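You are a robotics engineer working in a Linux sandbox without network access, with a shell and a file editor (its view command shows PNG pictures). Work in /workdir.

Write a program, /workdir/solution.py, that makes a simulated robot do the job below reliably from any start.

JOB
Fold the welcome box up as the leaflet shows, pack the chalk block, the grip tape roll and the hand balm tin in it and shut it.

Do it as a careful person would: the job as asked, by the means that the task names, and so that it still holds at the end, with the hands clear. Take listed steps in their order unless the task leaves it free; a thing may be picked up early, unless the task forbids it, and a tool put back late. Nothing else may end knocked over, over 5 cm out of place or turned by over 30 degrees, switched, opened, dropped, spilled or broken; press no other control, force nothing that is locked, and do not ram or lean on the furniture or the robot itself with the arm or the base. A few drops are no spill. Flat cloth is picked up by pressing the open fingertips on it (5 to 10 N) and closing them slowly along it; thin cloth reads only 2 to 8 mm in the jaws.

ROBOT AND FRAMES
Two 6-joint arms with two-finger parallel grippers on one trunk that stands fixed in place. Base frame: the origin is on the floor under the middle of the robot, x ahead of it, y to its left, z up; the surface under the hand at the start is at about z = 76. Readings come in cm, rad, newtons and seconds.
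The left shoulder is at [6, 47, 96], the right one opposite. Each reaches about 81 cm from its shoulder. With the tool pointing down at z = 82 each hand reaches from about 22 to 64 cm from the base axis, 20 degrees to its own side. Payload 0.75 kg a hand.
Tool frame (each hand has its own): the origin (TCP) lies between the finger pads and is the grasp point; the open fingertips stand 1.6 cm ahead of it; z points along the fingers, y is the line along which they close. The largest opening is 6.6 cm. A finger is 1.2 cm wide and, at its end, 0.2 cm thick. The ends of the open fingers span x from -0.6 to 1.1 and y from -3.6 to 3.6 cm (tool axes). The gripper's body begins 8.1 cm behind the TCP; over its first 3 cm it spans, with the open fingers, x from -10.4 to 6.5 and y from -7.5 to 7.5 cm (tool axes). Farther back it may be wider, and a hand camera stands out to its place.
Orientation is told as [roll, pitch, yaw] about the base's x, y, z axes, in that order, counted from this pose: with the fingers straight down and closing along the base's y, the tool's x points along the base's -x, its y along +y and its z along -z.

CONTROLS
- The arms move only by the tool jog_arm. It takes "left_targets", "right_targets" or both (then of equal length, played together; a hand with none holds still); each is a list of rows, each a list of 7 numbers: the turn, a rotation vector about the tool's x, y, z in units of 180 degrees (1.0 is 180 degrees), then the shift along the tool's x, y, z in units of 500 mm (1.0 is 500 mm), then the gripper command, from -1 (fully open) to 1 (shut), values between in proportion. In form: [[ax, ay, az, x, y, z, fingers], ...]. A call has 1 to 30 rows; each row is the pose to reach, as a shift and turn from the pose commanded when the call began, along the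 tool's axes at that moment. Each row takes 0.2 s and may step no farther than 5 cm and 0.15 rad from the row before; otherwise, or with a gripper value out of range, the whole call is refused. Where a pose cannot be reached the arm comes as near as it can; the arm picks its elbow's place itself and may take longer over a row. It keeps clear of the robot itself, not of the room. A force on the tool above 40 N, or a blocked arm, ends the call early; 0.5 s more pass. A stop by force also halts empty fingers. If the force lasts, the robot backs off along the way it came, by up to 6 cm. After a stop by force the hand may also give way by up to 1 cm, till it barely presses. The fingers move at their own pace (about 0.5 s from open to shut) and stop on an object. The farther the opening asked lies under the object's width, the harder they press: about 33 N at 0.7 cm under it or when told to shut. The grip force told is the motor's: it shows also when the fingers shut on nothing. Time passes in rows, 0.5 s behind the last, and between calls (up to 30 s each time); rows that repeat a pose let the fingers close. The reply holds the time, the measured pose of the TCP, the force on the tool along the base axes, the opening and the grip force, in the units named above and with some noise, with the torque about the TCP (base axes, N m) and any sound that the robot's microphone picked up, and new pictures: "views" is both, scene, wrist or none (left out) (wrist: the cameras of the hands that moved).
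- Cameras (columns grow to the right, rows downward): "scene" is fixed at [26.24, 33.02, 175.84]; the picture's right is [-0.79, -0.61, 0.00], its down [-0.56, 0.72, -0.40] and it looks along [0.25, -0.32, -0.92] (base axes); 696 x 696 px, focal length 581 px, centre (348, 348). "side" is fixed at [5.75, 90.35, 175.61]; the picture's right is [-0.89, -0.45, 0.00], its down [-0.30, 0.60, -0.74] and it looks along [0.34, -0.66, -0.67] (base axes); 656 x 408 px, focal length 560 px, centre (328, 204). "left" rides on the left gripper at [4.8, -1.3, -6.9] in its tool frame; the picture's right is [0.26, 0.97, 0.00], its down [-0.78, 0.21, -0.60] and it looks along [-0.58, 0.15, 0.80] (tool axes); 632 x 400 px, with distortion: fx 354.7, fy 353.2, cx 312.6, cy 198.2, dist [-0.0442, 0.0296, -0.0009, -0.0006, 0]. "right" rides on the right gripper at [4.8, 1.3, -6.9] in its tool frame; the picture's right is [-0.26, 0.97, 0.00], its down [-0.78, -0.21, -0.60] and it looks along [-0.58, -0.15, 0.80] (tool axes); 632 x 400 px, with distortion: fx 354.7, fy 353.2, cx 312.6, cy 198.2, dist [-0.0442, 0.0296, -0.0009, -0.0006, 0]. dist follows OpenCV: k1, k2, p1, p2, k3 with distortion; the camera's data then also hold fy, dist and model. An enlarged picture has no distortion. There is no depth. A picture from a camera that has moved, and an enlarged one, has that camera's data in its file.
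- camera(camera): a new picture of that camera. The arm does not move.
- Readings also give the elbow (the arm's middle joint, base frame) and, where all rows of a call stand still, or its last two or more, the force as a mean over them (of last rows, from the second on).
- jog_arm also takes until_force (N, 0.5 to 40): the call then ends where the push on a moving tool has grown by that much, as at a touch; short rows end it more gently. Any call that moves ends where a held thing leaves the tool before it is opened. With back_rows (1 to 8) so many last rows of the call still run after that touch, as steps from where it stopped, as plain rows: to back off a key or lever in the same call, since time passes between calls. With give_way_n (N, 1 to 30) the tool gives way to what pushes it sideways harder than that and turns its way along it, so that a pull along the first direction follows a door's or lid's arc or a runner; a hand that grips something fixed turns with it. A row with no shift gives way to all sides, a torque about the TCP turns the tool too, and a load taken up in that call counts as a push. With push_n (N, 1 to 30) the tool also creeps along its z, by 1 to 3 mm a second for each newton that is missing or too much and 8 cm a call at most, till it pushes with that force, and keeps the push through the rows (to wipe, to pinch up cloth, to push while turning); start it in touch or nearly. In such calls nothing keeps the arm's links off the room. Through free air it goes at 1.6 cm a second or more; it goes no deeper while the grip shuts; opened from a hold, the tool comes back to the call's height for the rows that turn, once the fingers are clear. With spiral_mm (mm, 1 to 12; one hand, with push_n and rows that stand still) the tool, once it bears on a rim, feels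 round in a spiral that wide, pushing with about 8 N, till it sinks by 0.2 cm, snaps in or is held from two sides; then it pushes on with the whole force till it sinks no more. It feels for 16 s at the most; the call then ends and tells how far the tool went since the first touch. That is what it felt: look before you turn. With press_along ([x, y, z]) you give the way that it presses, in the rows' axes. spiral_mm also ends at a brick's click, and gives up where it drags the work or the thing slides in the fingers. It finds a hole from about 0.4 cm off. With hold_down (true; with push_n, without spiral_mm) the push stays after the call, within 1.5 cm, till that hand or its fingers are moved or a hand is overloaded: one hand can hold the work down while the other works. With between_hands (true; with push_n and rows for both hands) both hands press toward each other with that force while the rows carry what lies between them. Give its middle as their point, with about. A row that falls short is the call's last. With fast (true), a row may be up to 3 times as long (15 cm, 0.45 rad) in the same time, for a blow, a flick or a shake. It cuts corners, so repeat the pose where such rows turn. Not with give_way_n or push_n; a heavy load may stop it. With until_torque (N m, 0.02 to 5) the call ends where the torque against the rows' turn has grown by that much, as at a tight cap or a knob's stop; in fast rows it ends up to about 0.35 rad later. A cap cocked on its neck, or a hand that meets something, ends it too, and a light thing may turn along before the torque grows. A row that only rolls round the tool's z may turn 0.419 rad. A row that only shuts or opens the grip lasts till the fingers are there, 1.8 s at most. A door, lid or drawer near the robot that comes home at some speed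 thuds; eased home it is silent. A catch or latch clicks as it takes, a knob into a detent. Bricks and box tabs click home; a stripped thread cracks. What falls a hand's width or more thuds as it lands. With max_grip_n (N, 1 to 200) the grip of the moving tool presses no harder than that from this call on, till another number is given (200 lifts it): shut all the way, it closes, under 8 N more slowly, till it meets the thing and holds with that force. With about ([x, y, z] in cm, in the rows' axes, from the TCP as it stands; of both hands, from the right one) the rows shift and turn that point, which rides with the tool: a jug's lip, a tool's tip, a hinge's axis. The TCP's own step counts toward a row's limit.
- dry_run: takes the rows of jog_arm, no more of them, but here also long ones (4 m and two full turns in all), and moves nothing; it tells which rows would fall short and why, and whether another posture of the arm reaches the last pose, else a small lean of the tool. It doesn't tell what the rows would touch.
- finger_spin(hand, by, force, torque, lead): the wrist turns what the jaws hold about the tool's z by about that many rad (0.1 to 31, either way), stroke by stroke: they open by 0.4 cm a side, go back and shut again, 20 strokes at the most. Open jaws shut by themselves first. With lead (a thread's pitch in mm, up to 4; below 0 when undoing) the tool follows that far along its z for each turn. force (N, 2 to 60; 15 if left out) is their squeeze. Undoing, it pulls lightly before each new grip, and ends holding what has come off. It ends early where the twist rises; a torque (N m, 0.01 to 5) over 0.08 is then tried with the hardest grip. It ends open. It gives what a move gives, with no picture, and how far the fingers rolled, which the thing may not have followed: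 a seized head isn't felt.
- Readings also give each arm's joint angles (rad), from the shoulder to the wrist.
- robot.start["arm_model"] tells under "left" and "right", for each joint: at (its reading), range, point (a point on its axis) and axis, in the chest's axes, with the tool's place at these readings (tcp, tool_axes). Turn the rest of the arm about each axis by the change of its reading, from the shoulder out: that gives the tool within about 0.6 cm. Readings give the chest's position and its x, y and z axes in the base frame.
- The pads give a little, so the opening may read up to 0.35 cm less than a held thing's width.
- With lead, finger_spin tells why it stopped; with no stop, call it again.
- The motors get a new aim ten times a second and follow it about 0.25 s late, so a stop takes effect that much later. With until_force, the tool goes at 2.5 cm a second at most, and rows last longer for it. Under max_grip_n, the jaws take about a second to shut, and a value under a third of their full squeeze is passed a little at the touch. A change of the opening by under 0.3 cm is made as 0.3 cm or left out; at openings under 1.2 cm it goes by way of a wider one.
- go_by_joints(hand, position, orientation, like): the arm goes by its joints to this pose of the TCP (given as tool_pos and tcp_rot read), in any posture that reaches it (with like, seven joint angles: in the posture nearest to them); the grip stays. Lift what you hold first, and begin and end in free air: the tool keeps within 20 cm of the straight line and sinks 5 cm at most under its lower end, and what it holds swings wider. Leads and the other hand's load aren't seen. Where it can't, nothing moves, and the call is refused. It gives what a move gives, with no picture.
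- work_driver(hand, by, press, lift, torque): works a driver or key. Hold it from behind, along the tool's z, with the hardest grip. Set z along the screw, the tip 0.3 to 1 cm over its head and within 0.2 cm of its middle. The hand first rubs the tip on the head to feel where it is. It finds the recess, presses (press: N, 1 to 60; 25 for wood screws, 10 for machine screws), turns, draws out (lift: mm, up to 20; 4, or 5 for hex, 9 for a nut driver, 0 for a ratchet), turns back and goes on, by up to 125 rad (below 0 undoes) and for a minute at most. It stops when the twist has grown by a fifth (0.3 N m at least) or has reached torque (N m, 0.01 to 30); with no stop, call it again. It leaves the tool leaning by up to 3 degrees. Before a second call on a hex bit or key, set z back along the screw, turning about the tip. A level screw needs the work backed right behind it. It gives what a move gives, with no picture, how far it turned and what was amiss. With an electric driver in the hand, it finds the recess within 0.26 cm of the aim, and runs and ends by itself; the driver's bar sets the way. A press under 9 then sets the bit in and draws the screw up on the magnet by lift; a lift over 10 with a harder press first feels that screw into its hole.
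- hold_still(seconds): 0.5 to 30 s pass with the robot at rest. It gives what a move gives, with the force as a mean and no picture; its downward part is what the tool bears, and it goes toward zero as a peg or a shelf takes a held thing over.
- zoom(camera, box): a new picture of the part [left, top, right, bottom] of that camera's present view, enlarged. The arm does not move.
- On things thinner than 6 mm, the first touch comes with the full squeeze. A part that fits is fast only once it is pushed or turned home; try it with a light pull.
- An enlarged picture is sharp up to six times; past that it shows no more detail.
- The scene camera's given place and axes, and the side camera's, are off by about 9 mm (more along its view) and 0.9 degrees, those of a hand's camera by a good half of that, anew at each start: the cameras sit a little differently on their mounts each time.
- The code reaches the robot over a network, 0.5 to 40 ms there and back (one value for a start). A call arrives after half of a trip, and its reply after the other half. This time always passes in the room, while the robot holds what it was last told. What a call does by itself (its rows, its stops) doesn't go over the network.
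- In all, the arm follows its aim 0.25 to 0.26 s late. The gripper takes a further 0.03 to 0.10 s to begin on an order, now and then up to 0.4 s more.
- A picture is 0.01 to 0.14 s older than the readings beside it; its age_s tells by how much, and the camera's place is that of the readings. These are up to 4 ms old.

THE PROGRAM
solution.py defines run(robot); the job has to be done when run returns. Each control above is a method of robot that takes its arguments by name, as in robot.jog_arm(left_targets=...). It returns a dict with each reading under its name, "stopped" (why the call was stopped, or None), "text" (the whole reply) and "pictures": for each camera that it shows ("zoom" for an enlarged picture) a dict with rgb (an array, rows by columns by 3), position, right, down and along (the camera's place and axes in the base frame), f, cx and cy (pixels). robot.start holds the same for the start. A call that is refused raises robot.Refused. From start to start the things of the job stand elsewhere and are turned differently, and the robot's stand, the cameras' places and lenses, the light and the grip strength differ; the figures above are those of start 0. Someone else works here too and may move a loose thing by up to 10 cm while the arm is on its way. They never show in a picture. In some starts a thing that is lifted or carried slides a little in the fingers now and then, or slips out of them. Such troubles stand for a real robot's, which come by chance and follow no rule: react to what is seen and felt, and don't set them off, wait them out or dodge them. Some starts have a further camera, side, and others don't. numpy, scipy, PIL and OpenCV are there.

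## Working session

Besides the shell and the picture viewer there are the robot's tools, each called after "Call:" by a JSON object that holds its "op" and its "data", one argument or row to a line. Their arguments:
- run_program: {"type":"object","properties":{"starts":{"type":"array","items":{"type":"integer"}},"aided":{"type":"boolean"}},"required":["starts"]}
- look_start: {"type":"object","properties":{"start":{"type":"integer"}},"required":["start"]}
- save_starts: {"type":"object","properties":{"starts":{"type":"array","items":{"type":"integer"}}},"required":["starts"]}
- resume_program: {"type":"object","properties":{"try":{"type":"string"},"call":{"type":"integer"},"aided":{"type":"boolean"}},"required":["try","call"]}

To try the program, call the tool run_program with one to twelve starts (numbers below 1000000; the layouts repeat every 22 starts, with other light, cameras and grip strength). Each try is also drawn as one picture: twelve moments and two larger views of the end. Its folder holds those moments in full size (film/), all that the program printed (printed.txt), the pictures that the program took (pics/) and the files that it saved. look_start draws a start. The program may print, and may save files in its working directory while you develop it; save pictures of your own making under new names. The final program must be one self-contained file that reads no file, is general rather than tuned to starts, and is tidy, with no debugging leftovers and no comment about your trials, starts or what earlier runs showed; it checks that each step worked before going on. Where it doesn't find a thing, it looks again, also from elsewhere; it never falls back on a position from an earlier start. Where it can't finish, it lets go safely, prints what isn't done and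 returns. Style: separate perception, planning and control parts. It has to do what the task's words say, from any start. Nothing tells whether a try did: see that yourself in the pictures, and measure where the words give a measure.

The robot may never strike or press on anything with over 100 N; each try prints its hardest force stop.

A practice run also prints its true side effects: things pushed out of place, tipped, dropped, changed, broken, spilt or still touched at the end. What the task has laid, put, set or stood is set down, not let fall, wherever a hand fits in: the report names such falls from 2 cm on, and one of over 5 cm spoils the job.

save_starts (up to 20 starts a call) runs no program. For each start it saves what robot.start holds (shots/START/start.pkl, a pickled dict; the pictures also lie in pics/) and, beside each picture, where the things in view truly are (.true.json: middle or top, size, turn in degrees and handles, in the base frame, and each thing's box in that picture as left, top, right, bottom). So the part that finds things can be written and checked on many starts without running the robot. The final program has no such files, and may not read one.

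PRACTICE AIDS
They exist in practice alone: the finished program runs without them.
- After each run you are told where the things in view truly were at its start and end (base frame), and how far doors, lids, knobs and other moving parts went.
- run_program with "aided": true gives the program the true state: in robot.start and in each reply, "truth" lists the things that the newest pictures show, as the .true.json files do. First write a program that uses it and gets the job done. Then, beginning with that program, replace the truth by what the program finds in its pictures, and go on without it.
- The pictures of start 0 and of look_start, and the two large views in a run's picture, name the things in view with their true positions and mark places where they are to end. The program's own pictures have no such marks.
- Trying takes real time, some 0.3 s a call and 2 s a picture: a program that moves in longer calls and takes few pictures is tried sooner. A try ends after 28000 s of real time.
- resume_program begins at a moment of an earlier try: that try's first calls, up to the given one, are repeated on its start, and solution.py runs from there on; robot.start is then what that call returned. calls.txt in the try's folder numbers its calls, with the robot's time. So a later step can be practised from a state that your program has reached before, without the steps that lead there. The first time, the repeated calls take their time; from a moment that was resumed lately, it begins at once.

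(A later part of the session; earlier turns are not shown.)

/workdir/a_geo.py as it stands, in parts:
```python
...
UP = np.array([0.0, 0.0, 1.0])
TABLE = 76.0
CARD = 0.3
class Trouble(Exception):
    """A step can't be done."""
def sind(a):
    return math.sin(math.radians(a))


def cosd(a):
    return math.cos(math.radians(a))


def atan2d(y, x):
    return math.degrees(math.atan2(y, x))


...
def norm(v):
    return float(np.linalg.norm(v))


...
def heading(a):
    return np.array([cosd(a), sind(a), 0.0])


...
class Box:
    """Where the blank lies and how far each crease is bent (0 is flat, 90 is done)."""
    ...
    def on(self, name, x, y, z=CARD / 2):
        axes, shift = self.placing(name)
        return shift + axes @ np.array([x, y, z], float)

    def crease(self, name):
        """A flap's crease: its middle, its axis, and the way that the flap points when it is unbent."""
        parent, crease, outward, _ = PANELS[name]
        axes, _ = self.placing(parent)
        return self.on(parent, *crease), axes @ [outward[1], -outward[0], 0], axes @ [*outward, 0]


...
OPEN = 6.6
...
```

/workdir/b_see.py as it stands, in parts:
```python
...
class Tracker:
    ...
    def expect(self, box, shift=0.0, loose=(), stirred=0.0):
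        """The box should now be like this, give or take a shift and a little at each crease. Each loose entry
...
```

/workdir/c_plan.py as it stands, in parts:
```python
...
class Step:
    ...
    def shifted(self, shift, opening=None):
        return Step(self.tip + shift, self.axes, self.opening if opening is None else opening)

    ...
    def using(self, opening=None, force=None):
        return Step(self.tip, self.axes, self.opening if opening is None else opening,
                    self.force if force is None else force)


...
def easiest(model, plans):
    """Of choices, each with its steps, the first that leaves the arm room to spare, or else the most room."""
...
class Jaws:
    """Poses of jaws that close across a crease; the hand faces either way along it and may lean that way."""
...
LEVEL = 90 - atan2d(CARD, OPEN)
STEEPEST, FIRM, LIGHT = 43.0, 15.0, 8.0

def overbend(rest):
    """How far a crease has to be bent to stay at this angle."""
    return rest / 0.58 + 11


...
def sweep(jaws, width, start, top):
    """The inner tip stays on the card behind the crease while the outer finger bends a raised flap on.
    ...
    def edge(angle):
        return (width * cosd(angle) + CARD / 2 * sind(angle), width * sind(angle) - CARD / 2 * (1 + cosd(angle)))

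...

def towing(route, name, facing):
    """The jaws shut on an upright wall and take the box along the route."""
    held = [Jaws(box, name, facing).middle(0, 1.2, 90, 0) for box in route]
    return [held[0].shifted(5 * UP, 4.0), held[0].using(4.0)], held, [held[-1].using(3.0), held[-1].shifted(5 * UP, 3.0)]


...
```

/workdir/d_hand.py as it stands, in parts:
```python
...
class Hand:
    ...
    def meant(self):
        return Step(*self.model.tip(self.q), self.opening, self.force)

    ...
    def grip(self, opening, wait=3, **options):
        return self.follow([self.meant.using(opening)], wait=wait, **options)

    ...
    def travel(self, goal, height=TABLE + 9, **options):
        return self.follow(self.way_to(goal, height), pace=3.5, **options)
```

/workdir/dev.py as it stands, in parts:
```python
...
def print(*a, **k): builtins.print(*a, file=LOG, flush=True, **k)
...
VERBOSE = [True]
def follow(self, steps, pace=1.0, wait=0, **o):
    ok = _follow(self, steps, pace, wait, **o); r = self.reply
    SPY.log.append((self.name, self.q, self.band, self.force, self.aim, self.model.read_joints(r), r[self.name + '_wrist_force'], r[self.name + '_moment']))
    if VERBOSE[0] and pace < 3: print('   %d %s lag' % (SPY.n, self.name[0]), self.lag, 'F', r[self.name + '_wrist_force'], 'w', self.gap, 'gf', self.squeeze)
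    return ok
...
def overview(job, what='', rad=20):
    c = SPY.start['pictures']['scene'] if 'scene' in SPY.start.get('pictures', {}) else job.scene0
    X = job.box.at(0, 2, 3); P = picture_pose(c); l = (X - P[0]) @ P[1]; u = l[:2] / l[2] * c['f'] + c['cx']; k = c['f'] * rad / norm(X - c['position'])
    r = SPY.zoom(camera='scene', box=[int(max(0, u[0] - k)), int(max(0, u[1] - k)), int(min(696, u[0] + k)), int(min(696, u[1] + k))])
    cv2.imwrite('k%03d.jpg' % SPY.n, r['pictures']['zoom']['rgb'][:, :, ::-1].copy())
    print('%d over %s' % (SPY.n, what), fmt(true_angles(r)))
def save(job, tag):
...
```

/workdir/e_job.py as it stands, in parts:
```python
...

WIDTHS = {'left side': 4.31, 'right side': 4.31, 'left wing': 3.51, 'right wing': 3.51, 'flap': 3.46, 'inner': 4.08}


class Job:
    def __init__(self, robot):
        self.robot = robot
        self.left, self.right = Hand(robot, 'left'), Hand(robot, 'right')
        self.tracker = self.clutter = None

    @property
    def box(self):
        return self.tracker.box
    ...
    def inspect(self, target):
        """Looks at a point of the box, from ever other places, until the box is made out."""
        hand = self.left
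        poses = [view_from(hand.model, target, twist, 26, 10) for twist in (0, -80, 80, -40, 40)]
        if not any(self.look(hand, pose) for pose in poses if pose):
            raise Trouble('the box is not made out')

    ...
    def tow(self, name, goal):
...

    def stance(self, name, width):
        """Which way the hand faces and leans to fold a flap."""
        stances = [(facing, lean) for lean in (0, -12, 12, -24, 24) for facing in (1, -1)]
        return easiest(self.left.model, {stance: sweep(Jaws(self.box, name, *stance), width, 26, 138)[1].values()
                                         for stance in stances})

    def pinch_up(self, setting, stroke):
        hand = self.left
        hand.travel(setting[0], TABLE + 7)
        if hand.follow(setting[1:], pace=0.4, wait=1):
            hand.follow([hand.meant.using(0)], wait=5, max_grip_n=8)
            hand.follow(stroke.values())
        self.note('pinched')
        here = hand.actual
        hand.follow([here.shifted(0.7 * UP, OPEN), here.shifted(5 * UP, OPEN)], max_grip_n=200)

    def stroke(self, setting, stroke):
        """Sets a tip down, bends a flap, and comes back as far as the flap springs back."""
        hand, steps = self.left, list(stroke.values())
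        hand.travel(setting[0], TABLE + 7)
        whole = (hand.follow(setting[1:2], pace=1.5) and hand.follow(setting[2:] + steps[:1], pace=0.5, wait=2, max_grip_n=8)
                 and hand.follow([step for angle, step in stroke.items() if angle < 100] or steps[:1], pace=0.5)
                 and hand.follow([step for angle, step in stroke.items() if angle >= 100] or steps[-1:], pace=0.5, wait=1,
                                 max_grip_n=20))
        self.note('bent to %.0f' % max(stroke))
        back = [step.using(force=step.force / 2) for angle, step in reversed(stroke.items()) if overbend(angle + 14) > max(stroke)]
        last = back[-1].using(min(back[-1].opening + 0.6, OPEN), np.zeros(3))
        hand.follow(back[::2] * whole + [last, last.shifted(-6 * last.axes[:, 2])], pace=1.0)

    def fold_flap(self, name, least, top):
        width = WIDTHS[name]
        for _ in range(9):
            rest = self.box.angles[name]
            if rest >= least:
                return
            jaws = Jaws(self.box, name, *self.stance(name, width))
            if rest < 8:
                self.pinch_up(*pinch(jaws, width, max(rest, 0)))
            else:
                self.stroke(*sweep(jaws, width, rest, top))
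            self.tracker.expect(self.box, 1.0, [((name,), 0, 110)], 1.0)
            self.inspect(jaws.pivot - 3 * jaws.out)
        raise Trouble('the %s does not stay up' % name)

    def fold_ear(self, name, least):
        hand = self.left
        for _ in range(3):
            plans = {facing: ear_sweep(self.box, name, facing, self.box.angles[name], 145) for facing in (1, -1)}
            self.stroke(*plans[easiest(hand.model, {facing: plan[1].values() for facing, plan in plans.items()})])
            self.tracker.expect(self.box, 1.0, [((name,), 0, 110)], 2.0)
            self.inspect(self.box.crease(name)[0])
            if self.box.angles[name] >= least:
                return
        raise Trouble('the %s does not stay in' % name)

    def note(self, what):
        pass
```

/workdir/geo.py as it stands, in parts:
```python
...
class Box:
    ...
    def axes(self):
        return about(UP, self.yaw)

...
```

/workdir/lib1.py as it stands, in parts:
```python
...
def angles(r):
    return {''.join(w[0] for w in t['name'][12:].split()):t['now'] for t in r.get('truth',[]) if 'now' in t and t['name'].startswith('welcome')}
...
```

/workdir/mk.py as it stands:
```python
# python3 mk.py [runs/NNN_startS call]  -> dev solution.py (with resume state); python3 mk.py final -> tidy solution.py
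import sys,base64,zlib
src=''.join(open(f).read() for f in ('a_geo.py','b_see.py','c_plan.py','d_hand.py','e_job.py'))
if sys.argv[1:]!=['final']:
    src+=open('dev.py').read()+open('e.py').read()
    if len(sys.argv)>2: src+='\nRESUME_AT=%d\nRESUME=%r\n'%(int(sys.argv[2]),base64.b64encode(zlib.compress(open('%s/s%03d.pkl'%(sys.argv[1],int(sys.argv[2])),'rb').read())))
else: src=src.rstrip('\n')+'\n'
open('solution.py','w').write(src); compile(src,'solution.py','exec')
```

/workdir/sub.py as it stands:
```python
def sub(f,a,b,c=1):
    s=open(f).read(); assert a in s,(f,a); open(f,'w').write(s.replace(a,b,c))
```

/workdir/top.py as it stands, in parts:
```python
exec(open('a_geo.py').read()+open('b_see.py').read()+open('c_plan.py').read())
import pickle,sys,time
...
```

```bash
cd /workdir && cut -c1-200 runs/035_start0/log.txt; ls runs/035_start0/k*.jpg | tail -4
```

```text
29 note pinched [40.4, 30.8, 76.1] -50.0 0 ls=58
32 t93 see left ok [152 185] [ 44.1  28.8 -43.9] ls=18 | true [43.3, 28.9] -44.0  ls=18
38 note bent to 77 [43.3, 28.9, 76.1] -44.0 0 ls=76
41 t117 see left ok [146 170] [ 44.4  28.5 -43.8] ls=40 | true [43.6, 28.6] -44.0  ls=39
47 note bent to 137 [43.7, 28.6, 76.1] -44.0 0 ls=128
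50 t142 see left ok [150 172] [ 45.   28.1 -43.7] ls=69 | true [44.2, 28.2] -44.0  ls=68
56 note bent to 137 [44.2, 28.2, 76.1] -44.0 0 ls=135
59 t167 see left ok [146 170] [ 45.3  27.9 -43.9] ls=75 | true [44.5, 28.0] -44.0  ls=74
== SAVED 59 ls
67 t190 see left ok [116 140] [43.  32.  -0.4] ls=73 | true [42.2, 32.1] 0.0  ls=74
== SAVED 67 towed
72 note pinched [40.6, 32.1, 76.1] 0.0 0 rs=52 ls=74
75 t216 see left ok [115 117] [39.2 32.5 -3.3] ls=73 rs=17 | true [38.4, 32.6] -3.0  rs=17 ls=74
81 note bent to 77 [38.4, 32.6, 76.1] -3.0 0 rs=79 ls=74
84 t237 see left ok [77 77] [37.9 32.8 -4.4] ls=73 rs=40? | true [37.1, 32.8] -4.0  rs=40 ls=73
90 note bent to 137 [37.1, 32.8, 76.1] -4.0 0 rs=135 ls=73
93 t262 see left ok [76 76] [37.7 32.8 -4.4] ls=73 rs=71 | true [36.8, 32.8] -4.0  rs=71 ls=73
== SAVED 93 rs
99 note bent to 145 [36.7, 32.8, 76.1] -4.0 0 lfe=146 ls=69 rs=71
102 t284 see left ok [155 156] [37.6 32.8 -5. ] ls=69 lfe=77 rs=71 | true [36.8, 32.9] -5.0  lfe=77 ls=68 rs=71
== SAVED 102 ear
103 over  lfe=77 ls=68 rs=71
runs/035_start0/k093.jpg
runs/035_start0/k099.jpg
runs/035_start0/k102.jpg
runs/035_start0/k103.jpg
```

View /workdir/runs/035_start0/film.png

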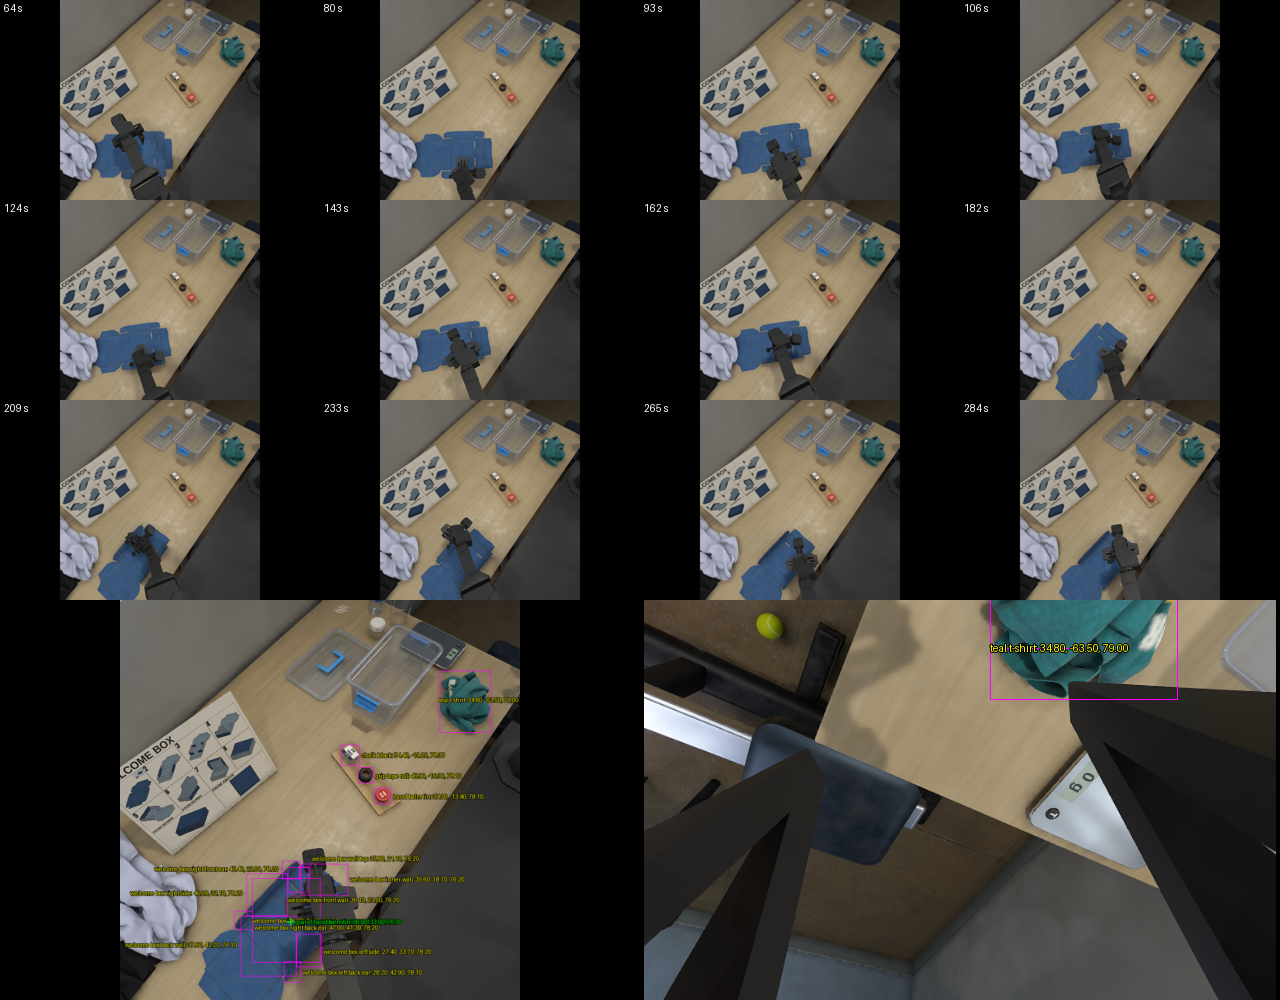

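```bash
cd /workdir
python3 - <<'E'
import cv2,numpy as np
a=cv2.imread('start0/pics/000_scene.png'); b=cv2.imread('start0/pics/000_side.png')
print(a.shape,b.shape)
c=cv2.imread('runs/035_start0/k103.jpg')
A=cv2.resize(a[250:696,250:696],(700,700),interpolation=cv2.INTER_CUBIC)
g=lambda x:(255*(x/255.)**0.55).astype(np.uint8)
cv2.imwrite('/tmp/m.png',np.hstack([g(A),g(cv2.resize(c,(700,700)))]))
E
```

```text
(696, 696, 3) (408, 656, 3)
```

View /tmp/m.png

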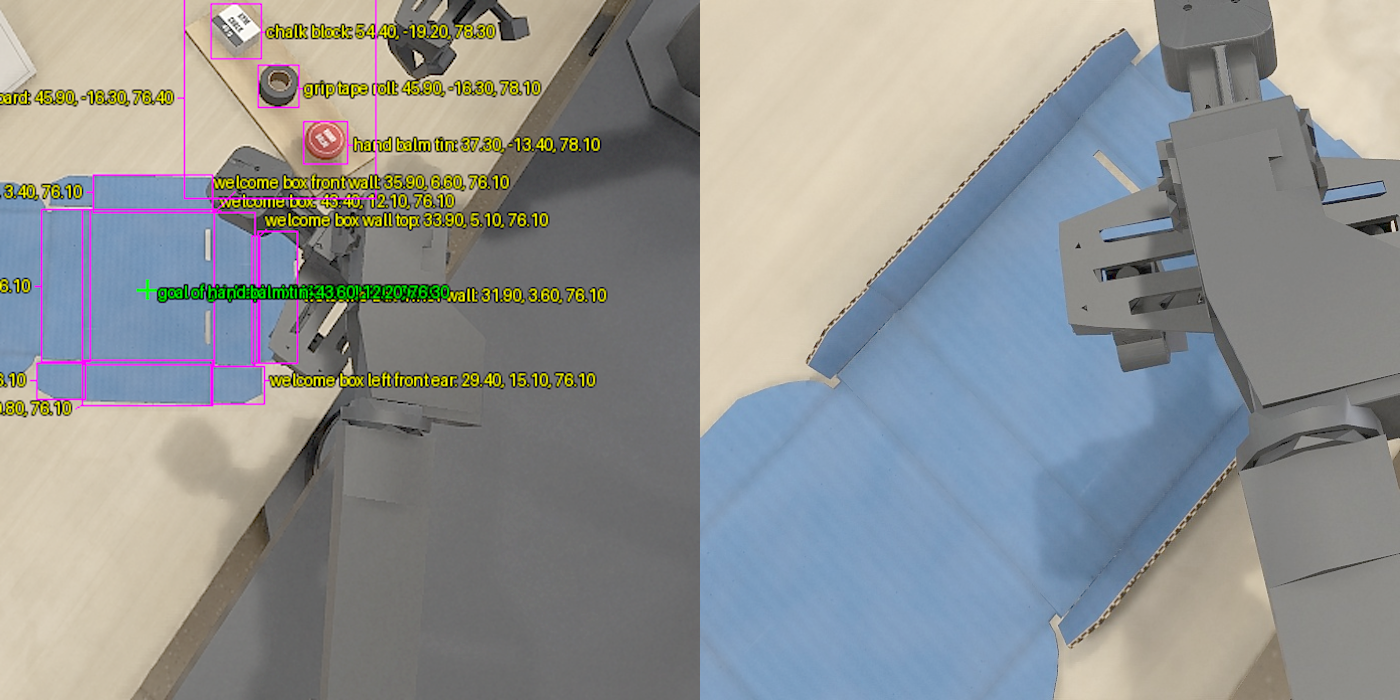

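```bash
cd /workdir && python3 - <<'E'
s=open('c_plan.py').read()
a=s.index("def overbend(rest):"); b=s.index("def towing(")
new='''class Flap:
    """A flap seen along its crease. It may hang on two creases with a strip between, and its edge may lead it."""

    def __init__(self, creases, width, strip=0.0, lead=0.0):
        self.creases, self.width, self.strip, self.lead = creases, width, strip, lead

    def angle(self, box):
        return sum(box.angles[name] for name in self.creases)

    def point(self, angle, radius=None, outside=0.0):
        """How far out from the crease and up a point of the flap is: its edge, unless a radius is given."""
        along, radius = heading(angle + self.lead)[:2], self.width if radius is None else radius
        return self.strip * heading(angle / 2)[:2] + radius * along + outside * np.array([along[1], -along[0]])


SHAPES = {'left side': Flap(('left side',), 4.31), 'right side': Flap(('right side',), 4.31),
          'left wing': Flap(('left wing',), 3.51), 'right wing': Flap(('right wing',), 3.51), 'flap': Flap(('flap',), 3.46),
          'inner': Flap(('top', 'inner'), 4.08, strip=0.67), 'front': Flap(('front',), 4.9, lead=5.0)}


def pinch(jaws, flap, start=0.0, top=57.0):
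    """The jaws squeeze a flat flap between its edge and the card behind the crease, and roll over the inner tip.
    Returns the steps down to the card, and the steps of the stroke by the flap's angle."""
    out, deep = flap.point(start)
    behind, low = OPEN - 0.15 - out, CARD / 2
    push, inner, stroke = -FIRM * (UP + 0.25 * jaws.out), -behind - 0.45, {}
    for angle in np.arange(start, top + 1, 3.0):
        out, up = flap.point(angle) + (behind, 0)
        gap = math.sqrt(out ** 2 + up ** 2 - deep ** 2)
        roll = atan2d(up, out) - atan2d(deep, gap)
        stroke[angle] = jaws.inner(inner - 0.01 * (angle - start), low + 0.2 * sind(roll), LEVEL + 0.3 + roll, gap, 0, push)
    return [jaws.inner(inner + 0.8, low + 1.5, LEVEL - 1.5, OPEN), jaws.inner(inner + 0.7, low + 0.2, LEVEL - 1.5, OPEN),
            jaws.inner(inner, low + 0.17, LEVEL - 1.5, OPEN), jaws.inner(inner, low, LEVEL - 0.5, OPEN, force=push / 2),
            jaws.inner(inner, low, LEVEL, OPEN, force=push)], stroke


def sweep(jaws, flap, start, top):
    """The inner tip stays on the card behind the crease while the outer finger bends a raised flap on.
    Returns the steps down to the card, and the steps of the stroke by the flap's angle."""
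    def face(angle, radius=None):
        return flap.point(angle, radius, CARD / 2) - (0, CARD / 2)

    out, up = face(start)
    deep, stroke = min(0.45 * flap.width, up), {}
    anchor = min(math.sqrt((OPEN - 0.45) ** 2 + deep ** 2 - up ** 2) - out, flap.width + 0.3)
    for angle in np.linspace(start, min(top, 138), math.ceil((min(top, 138) - start) / 4) + 1):
        out, up = face(angle) + (anchor, 0)
        rolling = atan2d(up, out) - math.degrees(math.asin(min(deep / math.hypot(out, up), 1)))
        if rolling + 90 < angle or math.hypot(out, up) < deep:
            rolling = atan2d(up - deep * sind(angle), out - deep * cosd(angle))
        roll = min(rolling, STEEPEST)
        gap = room = out * cosd(roll) + up * sind(roll)
        if roll + 90 < angle:
            gap = (out * sind(angle) - up * cosd(angle)) / sind(angle - roll)
        if gap < 1.3 or room < 0.25 or (rolling > STEEPEST and angle - roll < 62):
            break
        wedged = np.clip((70 - angle + roll) / 30, 0, 1)
        press = LIGHT + (FIRM - LIGHT) * wedged
        stroke[angle] = jaws.inner(-anchor, CARD / 2 + 0.2 * sind(roll), 90 + roll, gap, gap - 0.5 * wedged, -press * UP)
        if len(stroke) == 1:
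            down = jaws.inner(-anchor, CARD / 2, 90 + roll, OPEN, force=-press * UP)
        reached, outer = angle, gap * heading(roll)[:2] - (anchor, 0)
    if 129 < reached < top - 10:
        radius = min((outer - face(reached, 0)) @ heading(reached)[:2], flap.width - 0.8)
        for angle in np.linspace(reached, top, math.ceil((top - reached) / 3) + 1)[1:]:
            share = min((angle - reached) / 15, 1)
            inner = np.array([-anchor - share * (flap.width + 1.2 - anchor), 0.1 + 0.6 * share])
            across = face(angle, radius) - inner
            stroke[angle] = jaws.inner(inner[0], inner[1] + CARD / 2, 90 + atan2d(*across[::-1]), norm(across), force=-LIGHT * UP)
    return [down.shifted(-(up + 2) * down.axes[:, 2]), down.shifted(0.3 * UP), down], stroke


def rolling_over(box, facing):
    """The inner tip takes the inner wall down over the ears while the outer finger closes in on the front wall."""
    jaws, names, steps = Jaws(box, 'front', facing), ('front', 'top', 'inner'), []
    for share in np.linspace(0, 1, 19):
        bent = box.bent({name: box.angles[name] + (90 - box.angles[name]) * share ** power
                         for name, power in zip(names, (1.3, 1, 1))})
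        tip, corner = (bent.on(*place) - jaws.pivot for place in (('inner', 0, -15.3, 0), ('front', 0, -11.6, 0)))
        clear = np.clip(tip[2] - corner[2] + 1.2, 0, 1.0)
        gap = min((corner - tip) @ jaws.out + clear, OPEN)
        steps.append(jaws.inner(tip @ jaws.out - min(3 * share, 1), tip[2], 90, gap, force=-5 * sind(180 * share) * UP))
    return [steps[0].shifted(2.5 * UP), steps[0].shifted(0.5 * UP)], steps


'''
s=s[:a]+new+s[b:]
open('c_plan.py','w').write(s)
from sub import sub
s=open('e_job.py').read()
a=s.index("WIDTHS ="); b=s.index("class Job")
s=s[:a].rstrip('\n')+'\n\n'+s[b:]
a=s.index("    def stance("); b=s.index("    def pinch_up(")
s=s[:a]+'''    def jaws_for(self, flap):
        """The jaws, facing and leaning the way in which the arm folds a flap most easily."""
        stances = [Jaws(self.box, flap.creases[0], facing, lean) for lean in (0, -12, 12, -24, 24) for facing in (1, -1)]
        return easiest(self.left.model, {jaws: sweep(jaws, flap, 26, 138)[1].values() for jaws in stances})

'''+s[b:]
a=s.index("        back = [step"); b=s.index("        last = back")
s=s[:a]+"        back = [step.using(force=step.force / 2) for angle, step in reversed(stroke.items()) if angle > 0.58 * max(stroke) - 20]\n"+s[b:]
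a=s.index("    def fold_flap("); b=s.index("    def fold_ear(")
s=s[:a]+'''    def fold_flap(self, name, least, top):
        flap = SHAPES[name]
        for _ in range(9):
            rest = flap.angle(self.box)
            if rest >= least:
                return
            jaws = self.jaws_for(flap)
            if rest < 8:
                self.pinch_up(*pinch(jaws, flap, max(rest, 0)))
            else:
                self.stroke(*sweep(jaws, flap, rest, top))
            self.tracker.expect(self.box, 1.0, [(flap.creases, 0, 110 / len(flap.creases))], 1.0)
            self.inspect(jaws.pivot - 3 * jaws.out)
        raise Trouble('the %s does not stay up' % name)

    def roll_over(self):
        hand = self.left
        plans = {facing: rolling_over(self.box, facing) for facing in (1, -1)}
        setting, steps = plans[easiest(hand.model, {facing: plan[1] for facing, plan in plans.items()})]
        hand.travel(setting[0], TABLE + 10)
        hand.follow(setting[1:], pace=1.5)
        for first in range(0, len(steps), 3):
            hand.follow(steps[first:first + 3], pace=0.4, max_grip_n=200)
            self.note('rolling %d' % first)
        hand.grip(0, wait=4)
        self.note('squeezed')
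        hand.follow([hand.meant.using(2.5), hand.meant.shifted(6 * UP, 2.5)])
        self.note('left')

'''+s[b:]
open('e_job.py','w').write(s)
E
cat t_plan.py; cat > t_plan.py <<'E'
exec(''.join(open(f).read() for f in ('a_geo.py','b_see.py','c_plan.py')))
np.set_printoptions(precision=2,suppress=True,linewidth=200)
box=Box(0,0,0)
def show(j,st,every=3):
    for a,s in list(st.items())[::every]+[list(st.items())[-1]]:
        y=s.axes[:,1]*np.sign(s.axes[:,1]@j.out); A=s.tip-y*s.opening/2-j.pivot; B=s.tip+y*s.opening/2-j.pivot
        print('  %.0f A %.2f %.2f B %.2f %.2f roll %.0f op %.2f F %.0f'%(a,A@j.out,A[2],B@j.out,B[2],np.degrees(np.arcsin(y[2])),s.opening,s.force[2]))
for n,rest,top in (('inner',20,182),('inner',40,182),('left wing',40,178),('front',20,92),('front',38,92)):
    f=SHAPES[n]; j=Jaws(box,f.creases[0],1); print(n,rest); show(j,sweep(j,f,rest,top)[1],4)
b=box.bent(dict(front=46,top=46,inner=46)); show(Jaws(b,'front',1),dict(enumerate(rolling_over(b,1)[1])),2)
E
python3 t_plan.py
```

```text
exec(''.join(open(f).read() for f in ('a_geo.py','b_see.py','c_plan.py')))
import pickle,json
np.set_printoptions(precision=2,suppress=True,linewidth=170)
start=pickle.load(open('shots/0/start.pkl','rb')); m=ArmModel('left',start)
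def show(st): print(' '.join('%.0f:%.0f/%.1f/%.0f'%(a,math.degrees(math.acos(-s.axes[2,2])),s.opening,-s.force[2]) for a,s in list(st.items())[::4]+list(st.items())[-1:]))
for W,r in ((4.31,10),(4.31,26),(4.31,48),(4.31,80),(3.5,26),(3.5,80)): show(sweep(Jaws(Box(43,32,0),'left side',1),W,r,170)[1])
for st in range(22):
    T=[t for t in json.load(open(f'shots/{st}/pics/000_scene.true.json'))['things'] if t['name']=='welcome box'][0]; b=Box(*T['centre'][:2],T['yaw'])
    print(st,[round(float(max(ease(m,sweep(Jaws(b,'left side',f,l),4.3,26,150)[1].values()) for f in (1,-1))),2) for l in (0,-12,12,-24,24)],end='; ')
inner 20
  20 A -1.35 0.15 B 4.30 0.15 roll -0 op 5.65 F -15
  36 A -1.36 0.23 B 4.02 1.26 roll 11 op 5.48 F -15
  51 A -1.37 0.32 B 3.48 2.24 roll 22 op 5.22 F -15
  67 A -1.39 0.39 B 2.72 3.02 roll 33 op 4.88 F -15
  79 A -1.42 0.44 B 2.05 3.45 roll 41 op 4.59 F -15
inner 40
  40 A -1.77 0.21 B 3.83 0.91 roll 7 op 5.65 F -15
  56 A -1.78 0.28 B 3.31 1.83 roll 17 op 5.32 F -15
  71 A -1.83 0.33 B 2.62 2.56 roll 27 op 4.98 F -14
  87 A -1.89 0.36 B 1.80 3.07 roll 36 op 4.58 F -12
  95 A -1.92 0.37 B 1.36 3.23 roll 41 op 4.35 F -12
left wing 40
  40 A -2.99 0.18 B 2.64 0.56 roll 4 op 5.65 F -15
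  56 A -3.04 0.23 B 2.20 1.26 roll 11 op 5.34 F -14
  71 A -3.11 0.25 B 1.62 1.79 roll 18 op 4.98 F -12
  87 A -3.19 0.26 B 0.93 2.12 roll 24 op 4.51 F -10
  103 A -3.24 0.25 B 0.15 2.18 roll 30 op 3.91 F -8
  118 A -3.24 0.26 B -0.67 1.95 roll 33 op 3.08 F -8
  134 A -3.24 0.26 B -1.24 1.60 roll 34 op 2.42 F -8
  147 A -4.08 0.59 B -1.53 1.19 roll 13 op 2.62 F -8
  158 A -4.71 0.85 B -1.73 0.86 roll 0 op 2.98 F -8
  169 A -4.71 0.85 B -1.87 0.50 roll -7 op 2.86 F -8
  178 A -4.71 0.85 B -1.92 0.22 roll -13 op 2.86 F -8
front 20
  20 A -1.40 0.15 B 4.25 0.15 roll -0 op 5.65 F -15
  36 A -1.40 0.24 B 3.91 1.34 roll 12 op 5.43 F -15
  52 A -1.42 0.33 B 3.28 2.37 roll 24 op 5.12 F -15
  68 A -1.44 0.41 B 2.41 3.16 roll 36 op 4.73 F -15
  76 A -1.46 0.45 B 1.91 3.45 roll 42 op 4.51 F -15
front 38
  38 A -1.83 0.22 B 3.76 1.04 roll 8 op 5.65 F -15
  53 A -1.84 0.29 B 3.16 1.99 roll 19 op 5.28 F -15
  69 A -1.86 0.37 B 2.36 2.71 roll 29 op 4.82 F -15
  84 A -1.91 0.41 B 1.45 3.19 roll 40 op 4.36 F -14
  88 A -1.93 0.42 B 1.21 3.27 roll 42 op 4.24 F -14
  0 A 0.72 6.00 B 4.19 6.00 roll -0 op 3.47 F -0
  2 A -0.26 5.59 B 3.72 5.59 roll -0 op 3.98 F -2
  4 A -1.23 5.07 B 3.17 5.07 roll -0 op 4.40 F -3
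  6 A -2.08 4.46 B 2.57 4.46 roll -0 op 4.66 F -4
  8 A -2.45 3.78 B 2.26 3.78 roll -0 op 4.71 F -5
  10 A -2.65 3.09 B 1.19 3.09 roll -0 op 3.83 F -5
  12 A -2.66 2.43 B 0.52 2.43 roll -0 op 3.17 F -4
  14 A -2.50 1.86 B 0.09 1.86 roll -0 op 2.59 F -3
  16 A -2.20 1.42 B -0.37 1.42 roll -0 op 1.84 F -2
  18 A -1.82 1.15 B -0.85 1.15 roll -0 op 0.97 F -0
  18 A -1.82 1.15 B -0.85 1.15 roll -0 op 0.97 F -0
```

```bash
cd /workdir && python3 - <<'E'
s=open('c_plan.py').read()
a=s.index("    out, up = face(start)\n"); b=s.index("        gap = room = out")
s=s[:a]+'''    def rolled(angle, deep):
        """The roll at which the outer tip reaches so far past the flap's edge."""
        out, up = face(angle) + (anchor, 0)
        on_edge = atan2d(up, out) - math.degrees(math.asin(min(deep / math.hypot(out, up), 1)))
        if on_edge + 90 < angle or math.hypot(out, up) < deep:
            return atan2d(up - deep * sind(angle), out - deep * cosd(angle))
        return on_edge

    out, up = face(start)
    deep, stroke = min(0.62 * flap.width, up), {}
    anchor = min(math.sqrt((OPEN - 0.45) ** 2 + deep ** 2 - up ** 2) - out, flap.width + 0.3)
    for angle in np.linspace(start, min(top, 138), math.ceil((min(top, 138) - start) / 4) + 1):
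        out, up = face(angle) + (anchor, 0)
        rolling = rolled(angle, deep)
        roll = min(max(rolling, min(angle - 68, rolled(angle, 0.42 * flap.width))), STEEPEST)
'''+s[b:]
s=s.replace("    def face(angle, radius=None):\n        return flap.point(angle, radius, CARD / 2) - (0, CARD / 2)\n\n\n","    def face(angle, radius=None):\n        return flap.point(angle, radius, CARD / 2) - (0, CARD / 2)\n\n")
open('c_plan.py','w').write(s)
E
sed -i "s/for n,rest,top in .*/for n,rest,top in (('inner',20,182),('inner',33,182),('inner',45,182),('inner',70,182),('left side',39,137),('left side',68,137),('left wing',35,172),('front',20,92),('front',38,92)):/; /rolling_over/d" t_plan.py; python3 t_plan.py
```

```text
inner 20
  20 A -1.35 0.15 B 4.30 0.15 roll -0 op 5.65 F -15
  36 A -1.36 0.23 B 4.02 1.26 roll 11 op 5.48 F -15
  51 A -1.37 0.32 B 3.48 2.24 roll 22 op 5.22 F -15
  67 A -1.39 0.39 B 2.72 3.02 roll 33 op 4.88 F -15
  79 A -1.42 0.44 B 2.05 3.45 roll 41 op 4.59 F -15
inner 33
  33 A -1.75 0.15 B 3.90 0.15 roll -0 op 5.65 F -15
  49 A -1.76 0.23 B 3.53 1.12 roll 10 op 5.37 F -15
  64 A -1.81 0.28 B 2.99 1.94 roll 19 op 5.07 F -14
  80 A -1.87 0.32 B 2.27 2.56 roll 28 op 4.71 F -12
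  95 A -1.92 0.34 B 1.45 2.94 roll 38 op 4.26 F -11
  111 A -1.99 0.30 B 0.69 2.80 roll 43 op 3.66 F -9
  126 A -2.00 0.29 B -0.09 2.07 roll 43 op 2.61 F -8
  141 A -2.64 0.37 B -0.59 1.49 roll 29 op 2.34 F -8
  153 A -5.21 0.84 B -0.82 1.32 roll 6 op 4.42 F -8
  164 A -5.28 0.85 B -1.00 1.12 roll 4 op 4.29 F -8
  176 A -5.28 0.85 B -1.14 0.90 roll 1 op 4.14 F -8
  182 A -5.28 0.85 B -1.19 0.78 roll -1 op 4.09 F -8
inner 45
  45 A -2.15 0.18 B 3.52 0.51 roll 3 op 5.68 F -15
  60 A -2.21 0.23 B 3.07 1.34 roll 12 op 5.39 F -13
  76 A -2.27 0.26 B 2.42 1.99 roll 20 op 5.00 F -11
  92 A -2.33 0.27 B 1.65 2.40 roll 28 op 4.52 F -10
  107 A -2.37 0.29 B 0.77 2.83 roll 39 op 4.04 F -8
  122 A -2.38 0.29 B -0.07 2.45 roll 43 op 3.17 F -8
  138 A -2.38 0.29 B -0.72 1.83 roll 43 op 2.27 F -8
  150 A -4.65 0.72 B -0.99 1.50 roll 12 op 3.74 F -8
  161 A -5.28 0.85 B -1.20 1.26 roll 6 op 4.10 F -8
  173 A -5.28 0.85 B -1.36 0.99 roll 2 op 3.92 F -8
  182 A -5.28 0.85 B -1.45 0.77 roll -1 op 3.83 F -8
inner 70
  70 A -3.10 0.23 B 2.61 1.74 roll 15 op 5.90 F -11
  86 A -3.17 0.24 B 1.81 2.22 roll 22 op 5.36 F -9
  102 A -3.20 0.27 B 0.83 2.99 roll 34 op 4.86 F -8
  118 A -3.21 0.29 B -0.22 3.08 roll 43 op 4.09 F -8
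  134 A -3.21 0.29 B -1.04 2.32 roll 43 op 2.98 F -8
  147 A -4.43 0.60 B -1.40 1.86 roll 23 op 3.28 F -8
  159 A -5.28 0.85 B -1.68 1.53 roll 11 op 3.66 F -8
  170 A -5.28 0.85 B -1.89 1.15 roll 5 op 3.40 F -8
  182 A -5.28 0.85 B -2.02 0.75 roll -2 op 3.26 F -8
  182 A -5.28 0.85 B -2.02 0.75 roll -2 op 3.26 F -8
left side 39
  39 A -2.46 0.15 B 3.19 0.15 roll -0 op 5.65 F -15
  55 A -2.51 0.21 B 2.78 1.01 roll 9 op 5.35 F -14
  70 A -2.57 0.25 B 2.17 1.69 roll 17 op 4.96 F -12
  86 A -2.64 0.26 B 1.40 2.12 roll 25 op 4.45 F -10
  102 A -2.69 0.27 B 0.54 2.43 roll 34 op 3.89 F -8
  117 A -2.71 0.29 B -0.38 2.46 roll 43 op 3.18 F -8
  133 A -2.71 0.29 B -1.23 1.67 roll 43 op 2.02 F -8
  137 A -2.71 0.29 B -1.32 1.58 roll 43 op 1.89 F -8
left side 68
  68 A -3.67 0.21 B 2.15 1.33 roll 11 op 5.93 F -11
  83 A -3.75 0.22 B 1.39 1.75 roll 17 op 5.37 F -9
  99 A -3.76 0.26 B 0.45 2.76 roll 31 op 4.89 F -8
  114 A -3.78 0.27 B -0.54 2.66 roll 36 op 4.03 F -8
  129 A -3.78 0.28 B -1.47 2.15 roll 39 op 2.98 F -8
  137 A -3.78 0.28 B -1.73 1.94 roll 39 op 2.64 F -8
left wing 35
  35 A -2.94 0.15 B 2.71 0.15 roll -0 op 5.65 F -15
  51 A -2.97 0.20 B 2.34 0.90 roll 7 op 5.35 F -14
  67 A -3.05 0.24 B 1.82 1.49 roll 14 op 5.02 F -12
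  83 A -3.12 0.25 B 1.16 1.88 roll 21 op 4.59 F -10
  98 A -3.18 0.26 B 0.36 2.31 roll 30 op 4.09 F -8
  114 A -3.19 0.26 B -0.46 2.17 roll 35 op 3.33 F -8
  130 A -3.19 0.27 B -1.20 1.77 roll 37 op 2.50 F -8
  144 A -3.76 0.48 B -1.55 1.33 roll 21 op 2.37 F -8
  155 A -4.71 0.85 B -1.78 1.00 roll 3 op 2.93 F -8
  166 A -4.71 0.85 B -1.94 0.63 roll -5 op 2.78 F -8
  172 A -4.71 0.85 B -2.00 0.43 roll -9 op 2.75 F -8
front 20
  20 A -1.40 0.15 B 4.25 0.15 roll -0 op 5.65 F -15
  36 A -1.40 0.24 B 3.91 1.34 roll 12 op 5.43 F -15
  52 A -1.42 0.33 B 3.28 2.37 roll 24 op 5.12 F -15
  68 A -1.44 0.41 B 2.41 3.16 roll 36 op 4.73 F -15
  76 A -1.46 0.45 B 1.91 3.45 roll 42 op 4.51 F -15
front 38
  38 A -2.19 0.15 B 3.46 0.19 roll 0 op 5.65 F -15
  53 A -2.23 0.22 B 2.98 1.10 roll 10 op 5.28 F -14
  69 A -2.29 0.26 B 2.31 1.79 roll 18 op 4.85 F -13
  84 A -2.35 0.29 B 1.49 2.23 roll 27 op 4.30 F -11
  92 A -2.38 0.29 B 1.05 2.34 roll 31 op 3.99 F -10
```

```bash
cd /workdir && python3 - <<'E'
from sub import sub
sub('c_plan.py',"""            stroke[angle] = jaws.inner(inner[0], inner[1] + CARD / 2, 90 + atan2d(*across[::-1]), norm(across), force=-LIGHT * UP)
""","""            stroke[angle] = jaws.inner(inner[0], inner[1] + CARD / 2, 90 + atan2d(across[1], across[0]), norm(across),
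                                       force=-min(20 / radius, FIRM) * UP)
""")
E
cat > e.py <<'E'
def trial(job):
    VERBOSE[0]=False
    job.tow('left side',Box(43,32,0))
    for n in ('left back ear','right front ear','right back ear'): job.fold_ear(n,65)
    save(job,'ears')
    job.fold_flap('inner',84,182); save(job,'inner'); overview(job)
    job.fold_flap('front',42,92); save(job,'front'); overview(job)
    job.roll_over(); overview(job)
E
python3 mk.py runs/035_start0 102
```

```text
(no output)
```

Call:
{"op": "resume_program", "data": {
  "try": "runs/035_start0",
  "call": 102,
  "aided": true
}}

```text
start 0: the program ran to its end; ended at 583 s after 125 calls; force stops 1, the hardest at 40 N; side effects: none; picture: runs/036_start0/film.png
truly, at the start (base frame, cm): welcome box middle [43.4, 12.1, 76.1], turned -54.0 degrees; chalk block middle [54.4, -19.2, 78.3], turned 165.0 degrees; welcome box inside top [43.6, 12.2, 76.3], turned -54.0 degrees; grip tape roll middle [45.9, -16.3, 78.1], turned 161.0 degrees; hand balm tin middle [37.3, -13.4, 78.1], turned 161.0 degrees; welcome box left front ear middle [29.4, 15.1, 76.1], turned to -0.0 degrees (shut 90.0, open 0.0); welcome box inner wall middle [31.9, 3.6, 76.1], turned to 0.0 degrees (shut 90.0, open 0.0); welcome box wall top middle [33.9, 5.1, 76.1], turned to 0.0 degrees (shut 90.0, open 0.0); goods board middle [45.9, -16.3, 76.4], turned 161.0 degrees; welcome box front wall middle [35.9, 6.6, 76.1], turned to -0.0 degrees (shut 90.0, open 0.0); welcome box right front ear middle [42.1, -2.3, 76.1], turned to -0.0 degrees (shut 90.0, open 0.0); welcome box left side middle [37.0, 20.8, 76.1], turned to 0.0 degrees (shut 90.0, open 0.0); table box left latch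 middle [58.7, -32.7, 87.9], turned to 148.0 degrees (shut 0.0, open 150.0); welcome box right side middle [49.8, 3.4, 76.1], turned to -0.0 degrees (shut 90.0, open 0.0); welcome box left back ear middle [44.5, 26.3, 76.1], turned to 0.0 degrees (shut 90.0, open 0.0); welcome box back wall middle [51.0, 17.6, 76.1], turned to -0.0 degrees (shut 90.0, open 0.0)
truly, at the end (base frame, cm): welcome box middle [43.4, 55.7, 76.2], turned -2.0 degrees; chalk block middle [54.4, -19.2, 78.3], turned 165.0 degrees; welcome box inside top [43.4, 55.9, 76.3], turned -2.0 degrees; grip tape roll middle [45.9, -16.3, 78.1], turned 161.0 degrees; hand balm tin middle [37.3, -13.4, 78.1], turned 161.0 degrees; welcome box inner wall middle [43.0, 43.3, 78.8], turned to 1.7 degrees (shut 90.0, open 0.0); welcome box left front ear middle [36.2, 48.4, 79.1], turned to 76.6 degrees (shut 90.0, open 0.0); welcome box wall top middle [43.1, 44.1, 76.5], turned to 69.7 degrees (shut 90.0, open 0.0); welcome box front wall middle [43.1, 46.4, 76.2], turned to -0.1 degrees (shut 90.0, open 0.0); welcome box right front ear middle [50.5, 48.2, 79.3], turned to 78.9 degrees (shut 90.0, open 0.0); welcome box left side middle [33.9, 56.0, 78.2], turned to 68.4 degrees (shut 90.0, open 0.0); welcome box right side middle [53.1, 55.4, 78.0], turned to 60.9 degrees (shut 90.0, open 0.0); welcome box left back ear middle [36.3, 63.4, 79.0], turned to 74.7 degrees (shut 90.0, open 0.0); welcome box right back ear middle [51.2, 62.8, 79.2], turned to 79.2 degrees (shut 90.0, open 0.0); welcome box back wall middle [43.6, 65.0, 76.1], turned to 0.0 degrees (shut 90.0, open 0.0); teal t-shirt middle [34.8, -63.5, 79.0], its own corners (two of the hem, then the upper outer ends) [[27.1, -61.5,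 76.2], [33.7, -66.4, 76.5], [33.6, -72.1, 76.1], [29.3, -54.6, 76.1]], the middle of its top edge [44.7, -66.0, 76.9], 18% lying open
truly, parts that move: welcome box left front ear turns from 90 (shut) to 0 (open) degrees: -0 at the start, -1.4 to 145.9 on the way, 76.6 at the end; welcome box inner wall turns from 90 (shut) to 0 (open) degrees: 0 at the start, -1.5 to 14.9 on the way, 1.7 at the end; welcome box wall top turns from 90 (shut) to 0 (open) degrees: 0 at the start, 0 to 94.6 on the way, 69.7 at the end; welcome box front wall turns from 90 (shut) to 0 (open) degrees: -0 at the start, -0.3 to 1.5 on the way, -0.1 at the end; welcome box right front ear turns from 90 (shut) to 0 (open) degrees: -0 at the start, -1 to 149.1 on the way, 78.9 at the end; welcome box left side turns from 90 (shut) to 0 (open) degrees: 0 at the start, 0 to 135.1 on the way, 68.4 at the end; table box left latch turns from 0 (shut) to 150 (open) degrees: 148 at the start, 148 to 148 on the way, 148 at the end; welcome box right side turns from 90 (shut) to 0 (open) degrees: -0 at the start, -0 to 134.6 on the way, 60.9 at the end
```

```bash
cd /workdir && cut -c1-230 runs/036_start0/log.txt | head -50
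```

```text
110 t304 see left ok [103 105] [43.  31.9 -0.2] ls=71 lfe=78 rs=71 | true [42.1, 32.0] 0.0  ls=74 lfe=77 rs=71
116 note bent to 145 [42.2, 32.0, 76.1] -1.0 0 lbe=144 ls=69 lfe=77 rs=71
119 t326 see left ok [222 223] [42.8 31.4 -0.1] ls=69 lfe=79 lbe=77 rs=71 | true [42.0, 31.5] 0.0  lbe=76 ls=68 lfe=76 rs=71
125 note bent to 145 [42.2, 31.9, 76.1] -5.0 0 rfe=149 rs=65 lfe=76 ls=68 lbe=76
128 t349 see left ok [115 115] [43.4 32.3 -3.7] ls=69 lfe=79? lbe=77 rs=64 rfe=80 | true [42.7, 32.5] -4.0  rfe=80 rs=64 lfe=76 ls=68 lbe=76
134 note bent to 145 [43.1, 32.2, 76.1] 0.0 0 rbe=150 rs=61 rfe=79 lbe=75 ls=68 lfe=76
137 t370 see left ok [124 125] [44.  31.8 -1.2] ls=69 lfe=79? lbe=77 rs=61 rfe=79 rbe=81 | true [43.2, 31.9] -1.0  rbe=80 rs=61 lbe=75 rfe=79 ls=68 lfe=76
== SAVED 137 ears
142 note pinched [43.2, 32.8, 76.2] -1.0 0 inner=15 top=42 rfe=79 lfe=76 rs=61 ls=68 rbe=80 lbe=75
  >> 143 stopped in row 2 (left hand): the force on the tool passed its limit at 40 N (the readings are from after the stop); the commanded pose is now the measured one
145 t394 see left ok [148 148] [43.9 34.1 -1.4] top=8? inner=7? ls=69 lfe=76 lbe=77? rs=61 rfe=79 rbe=80 | true [43.2, 34.2] -1.0  lfe=76 top=16 rfe=79 ls=68 lbe=75 rs=61 rbe=80
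151 note bent to 75 [43.1, 35.3, 76.2] -2.0 0 inner=9 top=51 rfe=78 lfe=76 rs=61 ls=68 rbe=80 lbe=75
154 t411 see left ok [153 153] [43.9 35.6 -1.6] top=15? inner=10? ls=70 lfe=76 lbe=77? rs=61 rfe=79 rbe=79 | true [43.1, 35.8] -2.0  lfe=76 top=25 rfe=78 ls=68 lbe=75 rs=61 rbe=80
160 note bent to 87 [43.2, 35.8, 76.2] -2.0 0 inner=12 top=79 rfe=78 lfe=76 rs=61 ls=68 rbe=80 lbe=75
163 t430 see left ok [153 153] [44.  36.4 -1.5] top=20? inner=11? ls=70 lfe=76 lbe=77? rs=61 rfe=79 rbe=79 | true [43.2, 36.6] -2.0  lfe=76 top=31 rfe=78 ls=68 lbe=75 rs=61 rbe=79
169 note bent to 98 [43.2, 36.5, 76.2] -2.0 0 inner=9 top=92 rfe=78 lfe=76 rs=61 ls=68 rbe=79 lbe=75
172 t450 see left ok [156 157] [44.  36.9 -1.3] top=34? inner=18? ls=70 lfe=76 lbe=77? rs=61 rfe=79 rbe=80 | true [43.2, 37.0] -1.0  lfe=76 inner=2 top=49 ls=68 rfe=78 lbe=75 rs=61 rbe=79
179 note bent to 182 [43.0, 39.8, 76.2] -1.0 0 top=72 inner=3 rfe=78 lfe=76 rs=61 ls=68 rbe=79 lbe=75
183 t478 see left ok [131 137] [44.  40.2 -0.2] top=43? inner=21? ls=69 lfe=76 lbe=77? rs=61 rfe=78 rbe=80 | true [43.2, 40.3] 0.0  lfe=76 inner=2 top=60 rfe=78 ls=68 rs=61 lbe=75 rbe=79
190 note bent to 182 [42.9, 43.4, 76.2] 0.0 0 top=74 inner=3 rfe=78 lfe=77 rs=61 ls=68 rbe=79 lbe=75
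194 t505 see left ok [128 134] [44.  43.9  0.1] top=46? inner=23? ls=69 lfe=76 lbe=77? rs=61 rfe=78 rbe=79 | true [43.1, 44.0] 0.0  lfe=76 inner=2 top=65 rfe=78 ls=68 rs=61 lbe=75 rbe=79
201 note bent to 182 [42.9, 47.1, 76.1] 0.0 0 top=75 inner=2 rfe=79 lfe=77 rs=61 ls=68 rbe=79 lbe=75
205 t532 see left ok [119 122] [44.2 47.5 -0.7] top=46? inner=25? ls=69 lfe=76 lbe=77? rs=61 rfe=79 rbe=80 | true [43.3, 47.6] -1.0  inner=2 lfe=77 top=67 rfe=79 ls=68 rs=61 lbe=75 rbe=79
212 note bent to 182 [43.2, 50.7, 76.2] -1.0 0 top=76 inner=2 rfe=79 lfe=77 rs=61 ls=68 rbe=79 lbe=75
216 t558 see left ok [112 121] [44.4 51.5 -1.4] top=47? inner=26? ls=69 lfe=77 lbe=77? rs=61 rfe=79 rbe=80 | true [43.5, 51.6] -1.0  inner=2 lfe=77 top=69 rfe=79 ls=68 rs=61 lbe=75 rbe=79
223 note bent to 182 [43.3, 55.2, 76.2] -1.0 0 top=70 inner=2 rfe=79 lfe=77 rs=61 ls=68 rbe=79 lbe=75
227 t583 see left ok [123 130] [44.3 55.6 -1.6] top=47? inner=27? ls=69 lfe=77 lbe=77? rs=61 rfe=79 rbe=79 | true [43.4, 55.7] -2.0  inner=2 lfe=77 top=70 rfe=79 ls=68 rs=61 lbe=75 rbe=79
Traceback (most recent call last):
  File "solution.py", line 1207, in run
    try: trial(job)
         ~~~~~^^^^^
  File "solution.py", line 1224, in trial
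    job.fold_flap('inner',84,182); save(job,'inner'); overview(job)
    ~~~~~~~~~~~~~^^^^^^^^^^^^^^^^
  File "solution.py", line 1094, in fold_flap
    raise Trouble('the %s does not stay up' % name)
<run_path>.Trouble: the inner does not stay up
```

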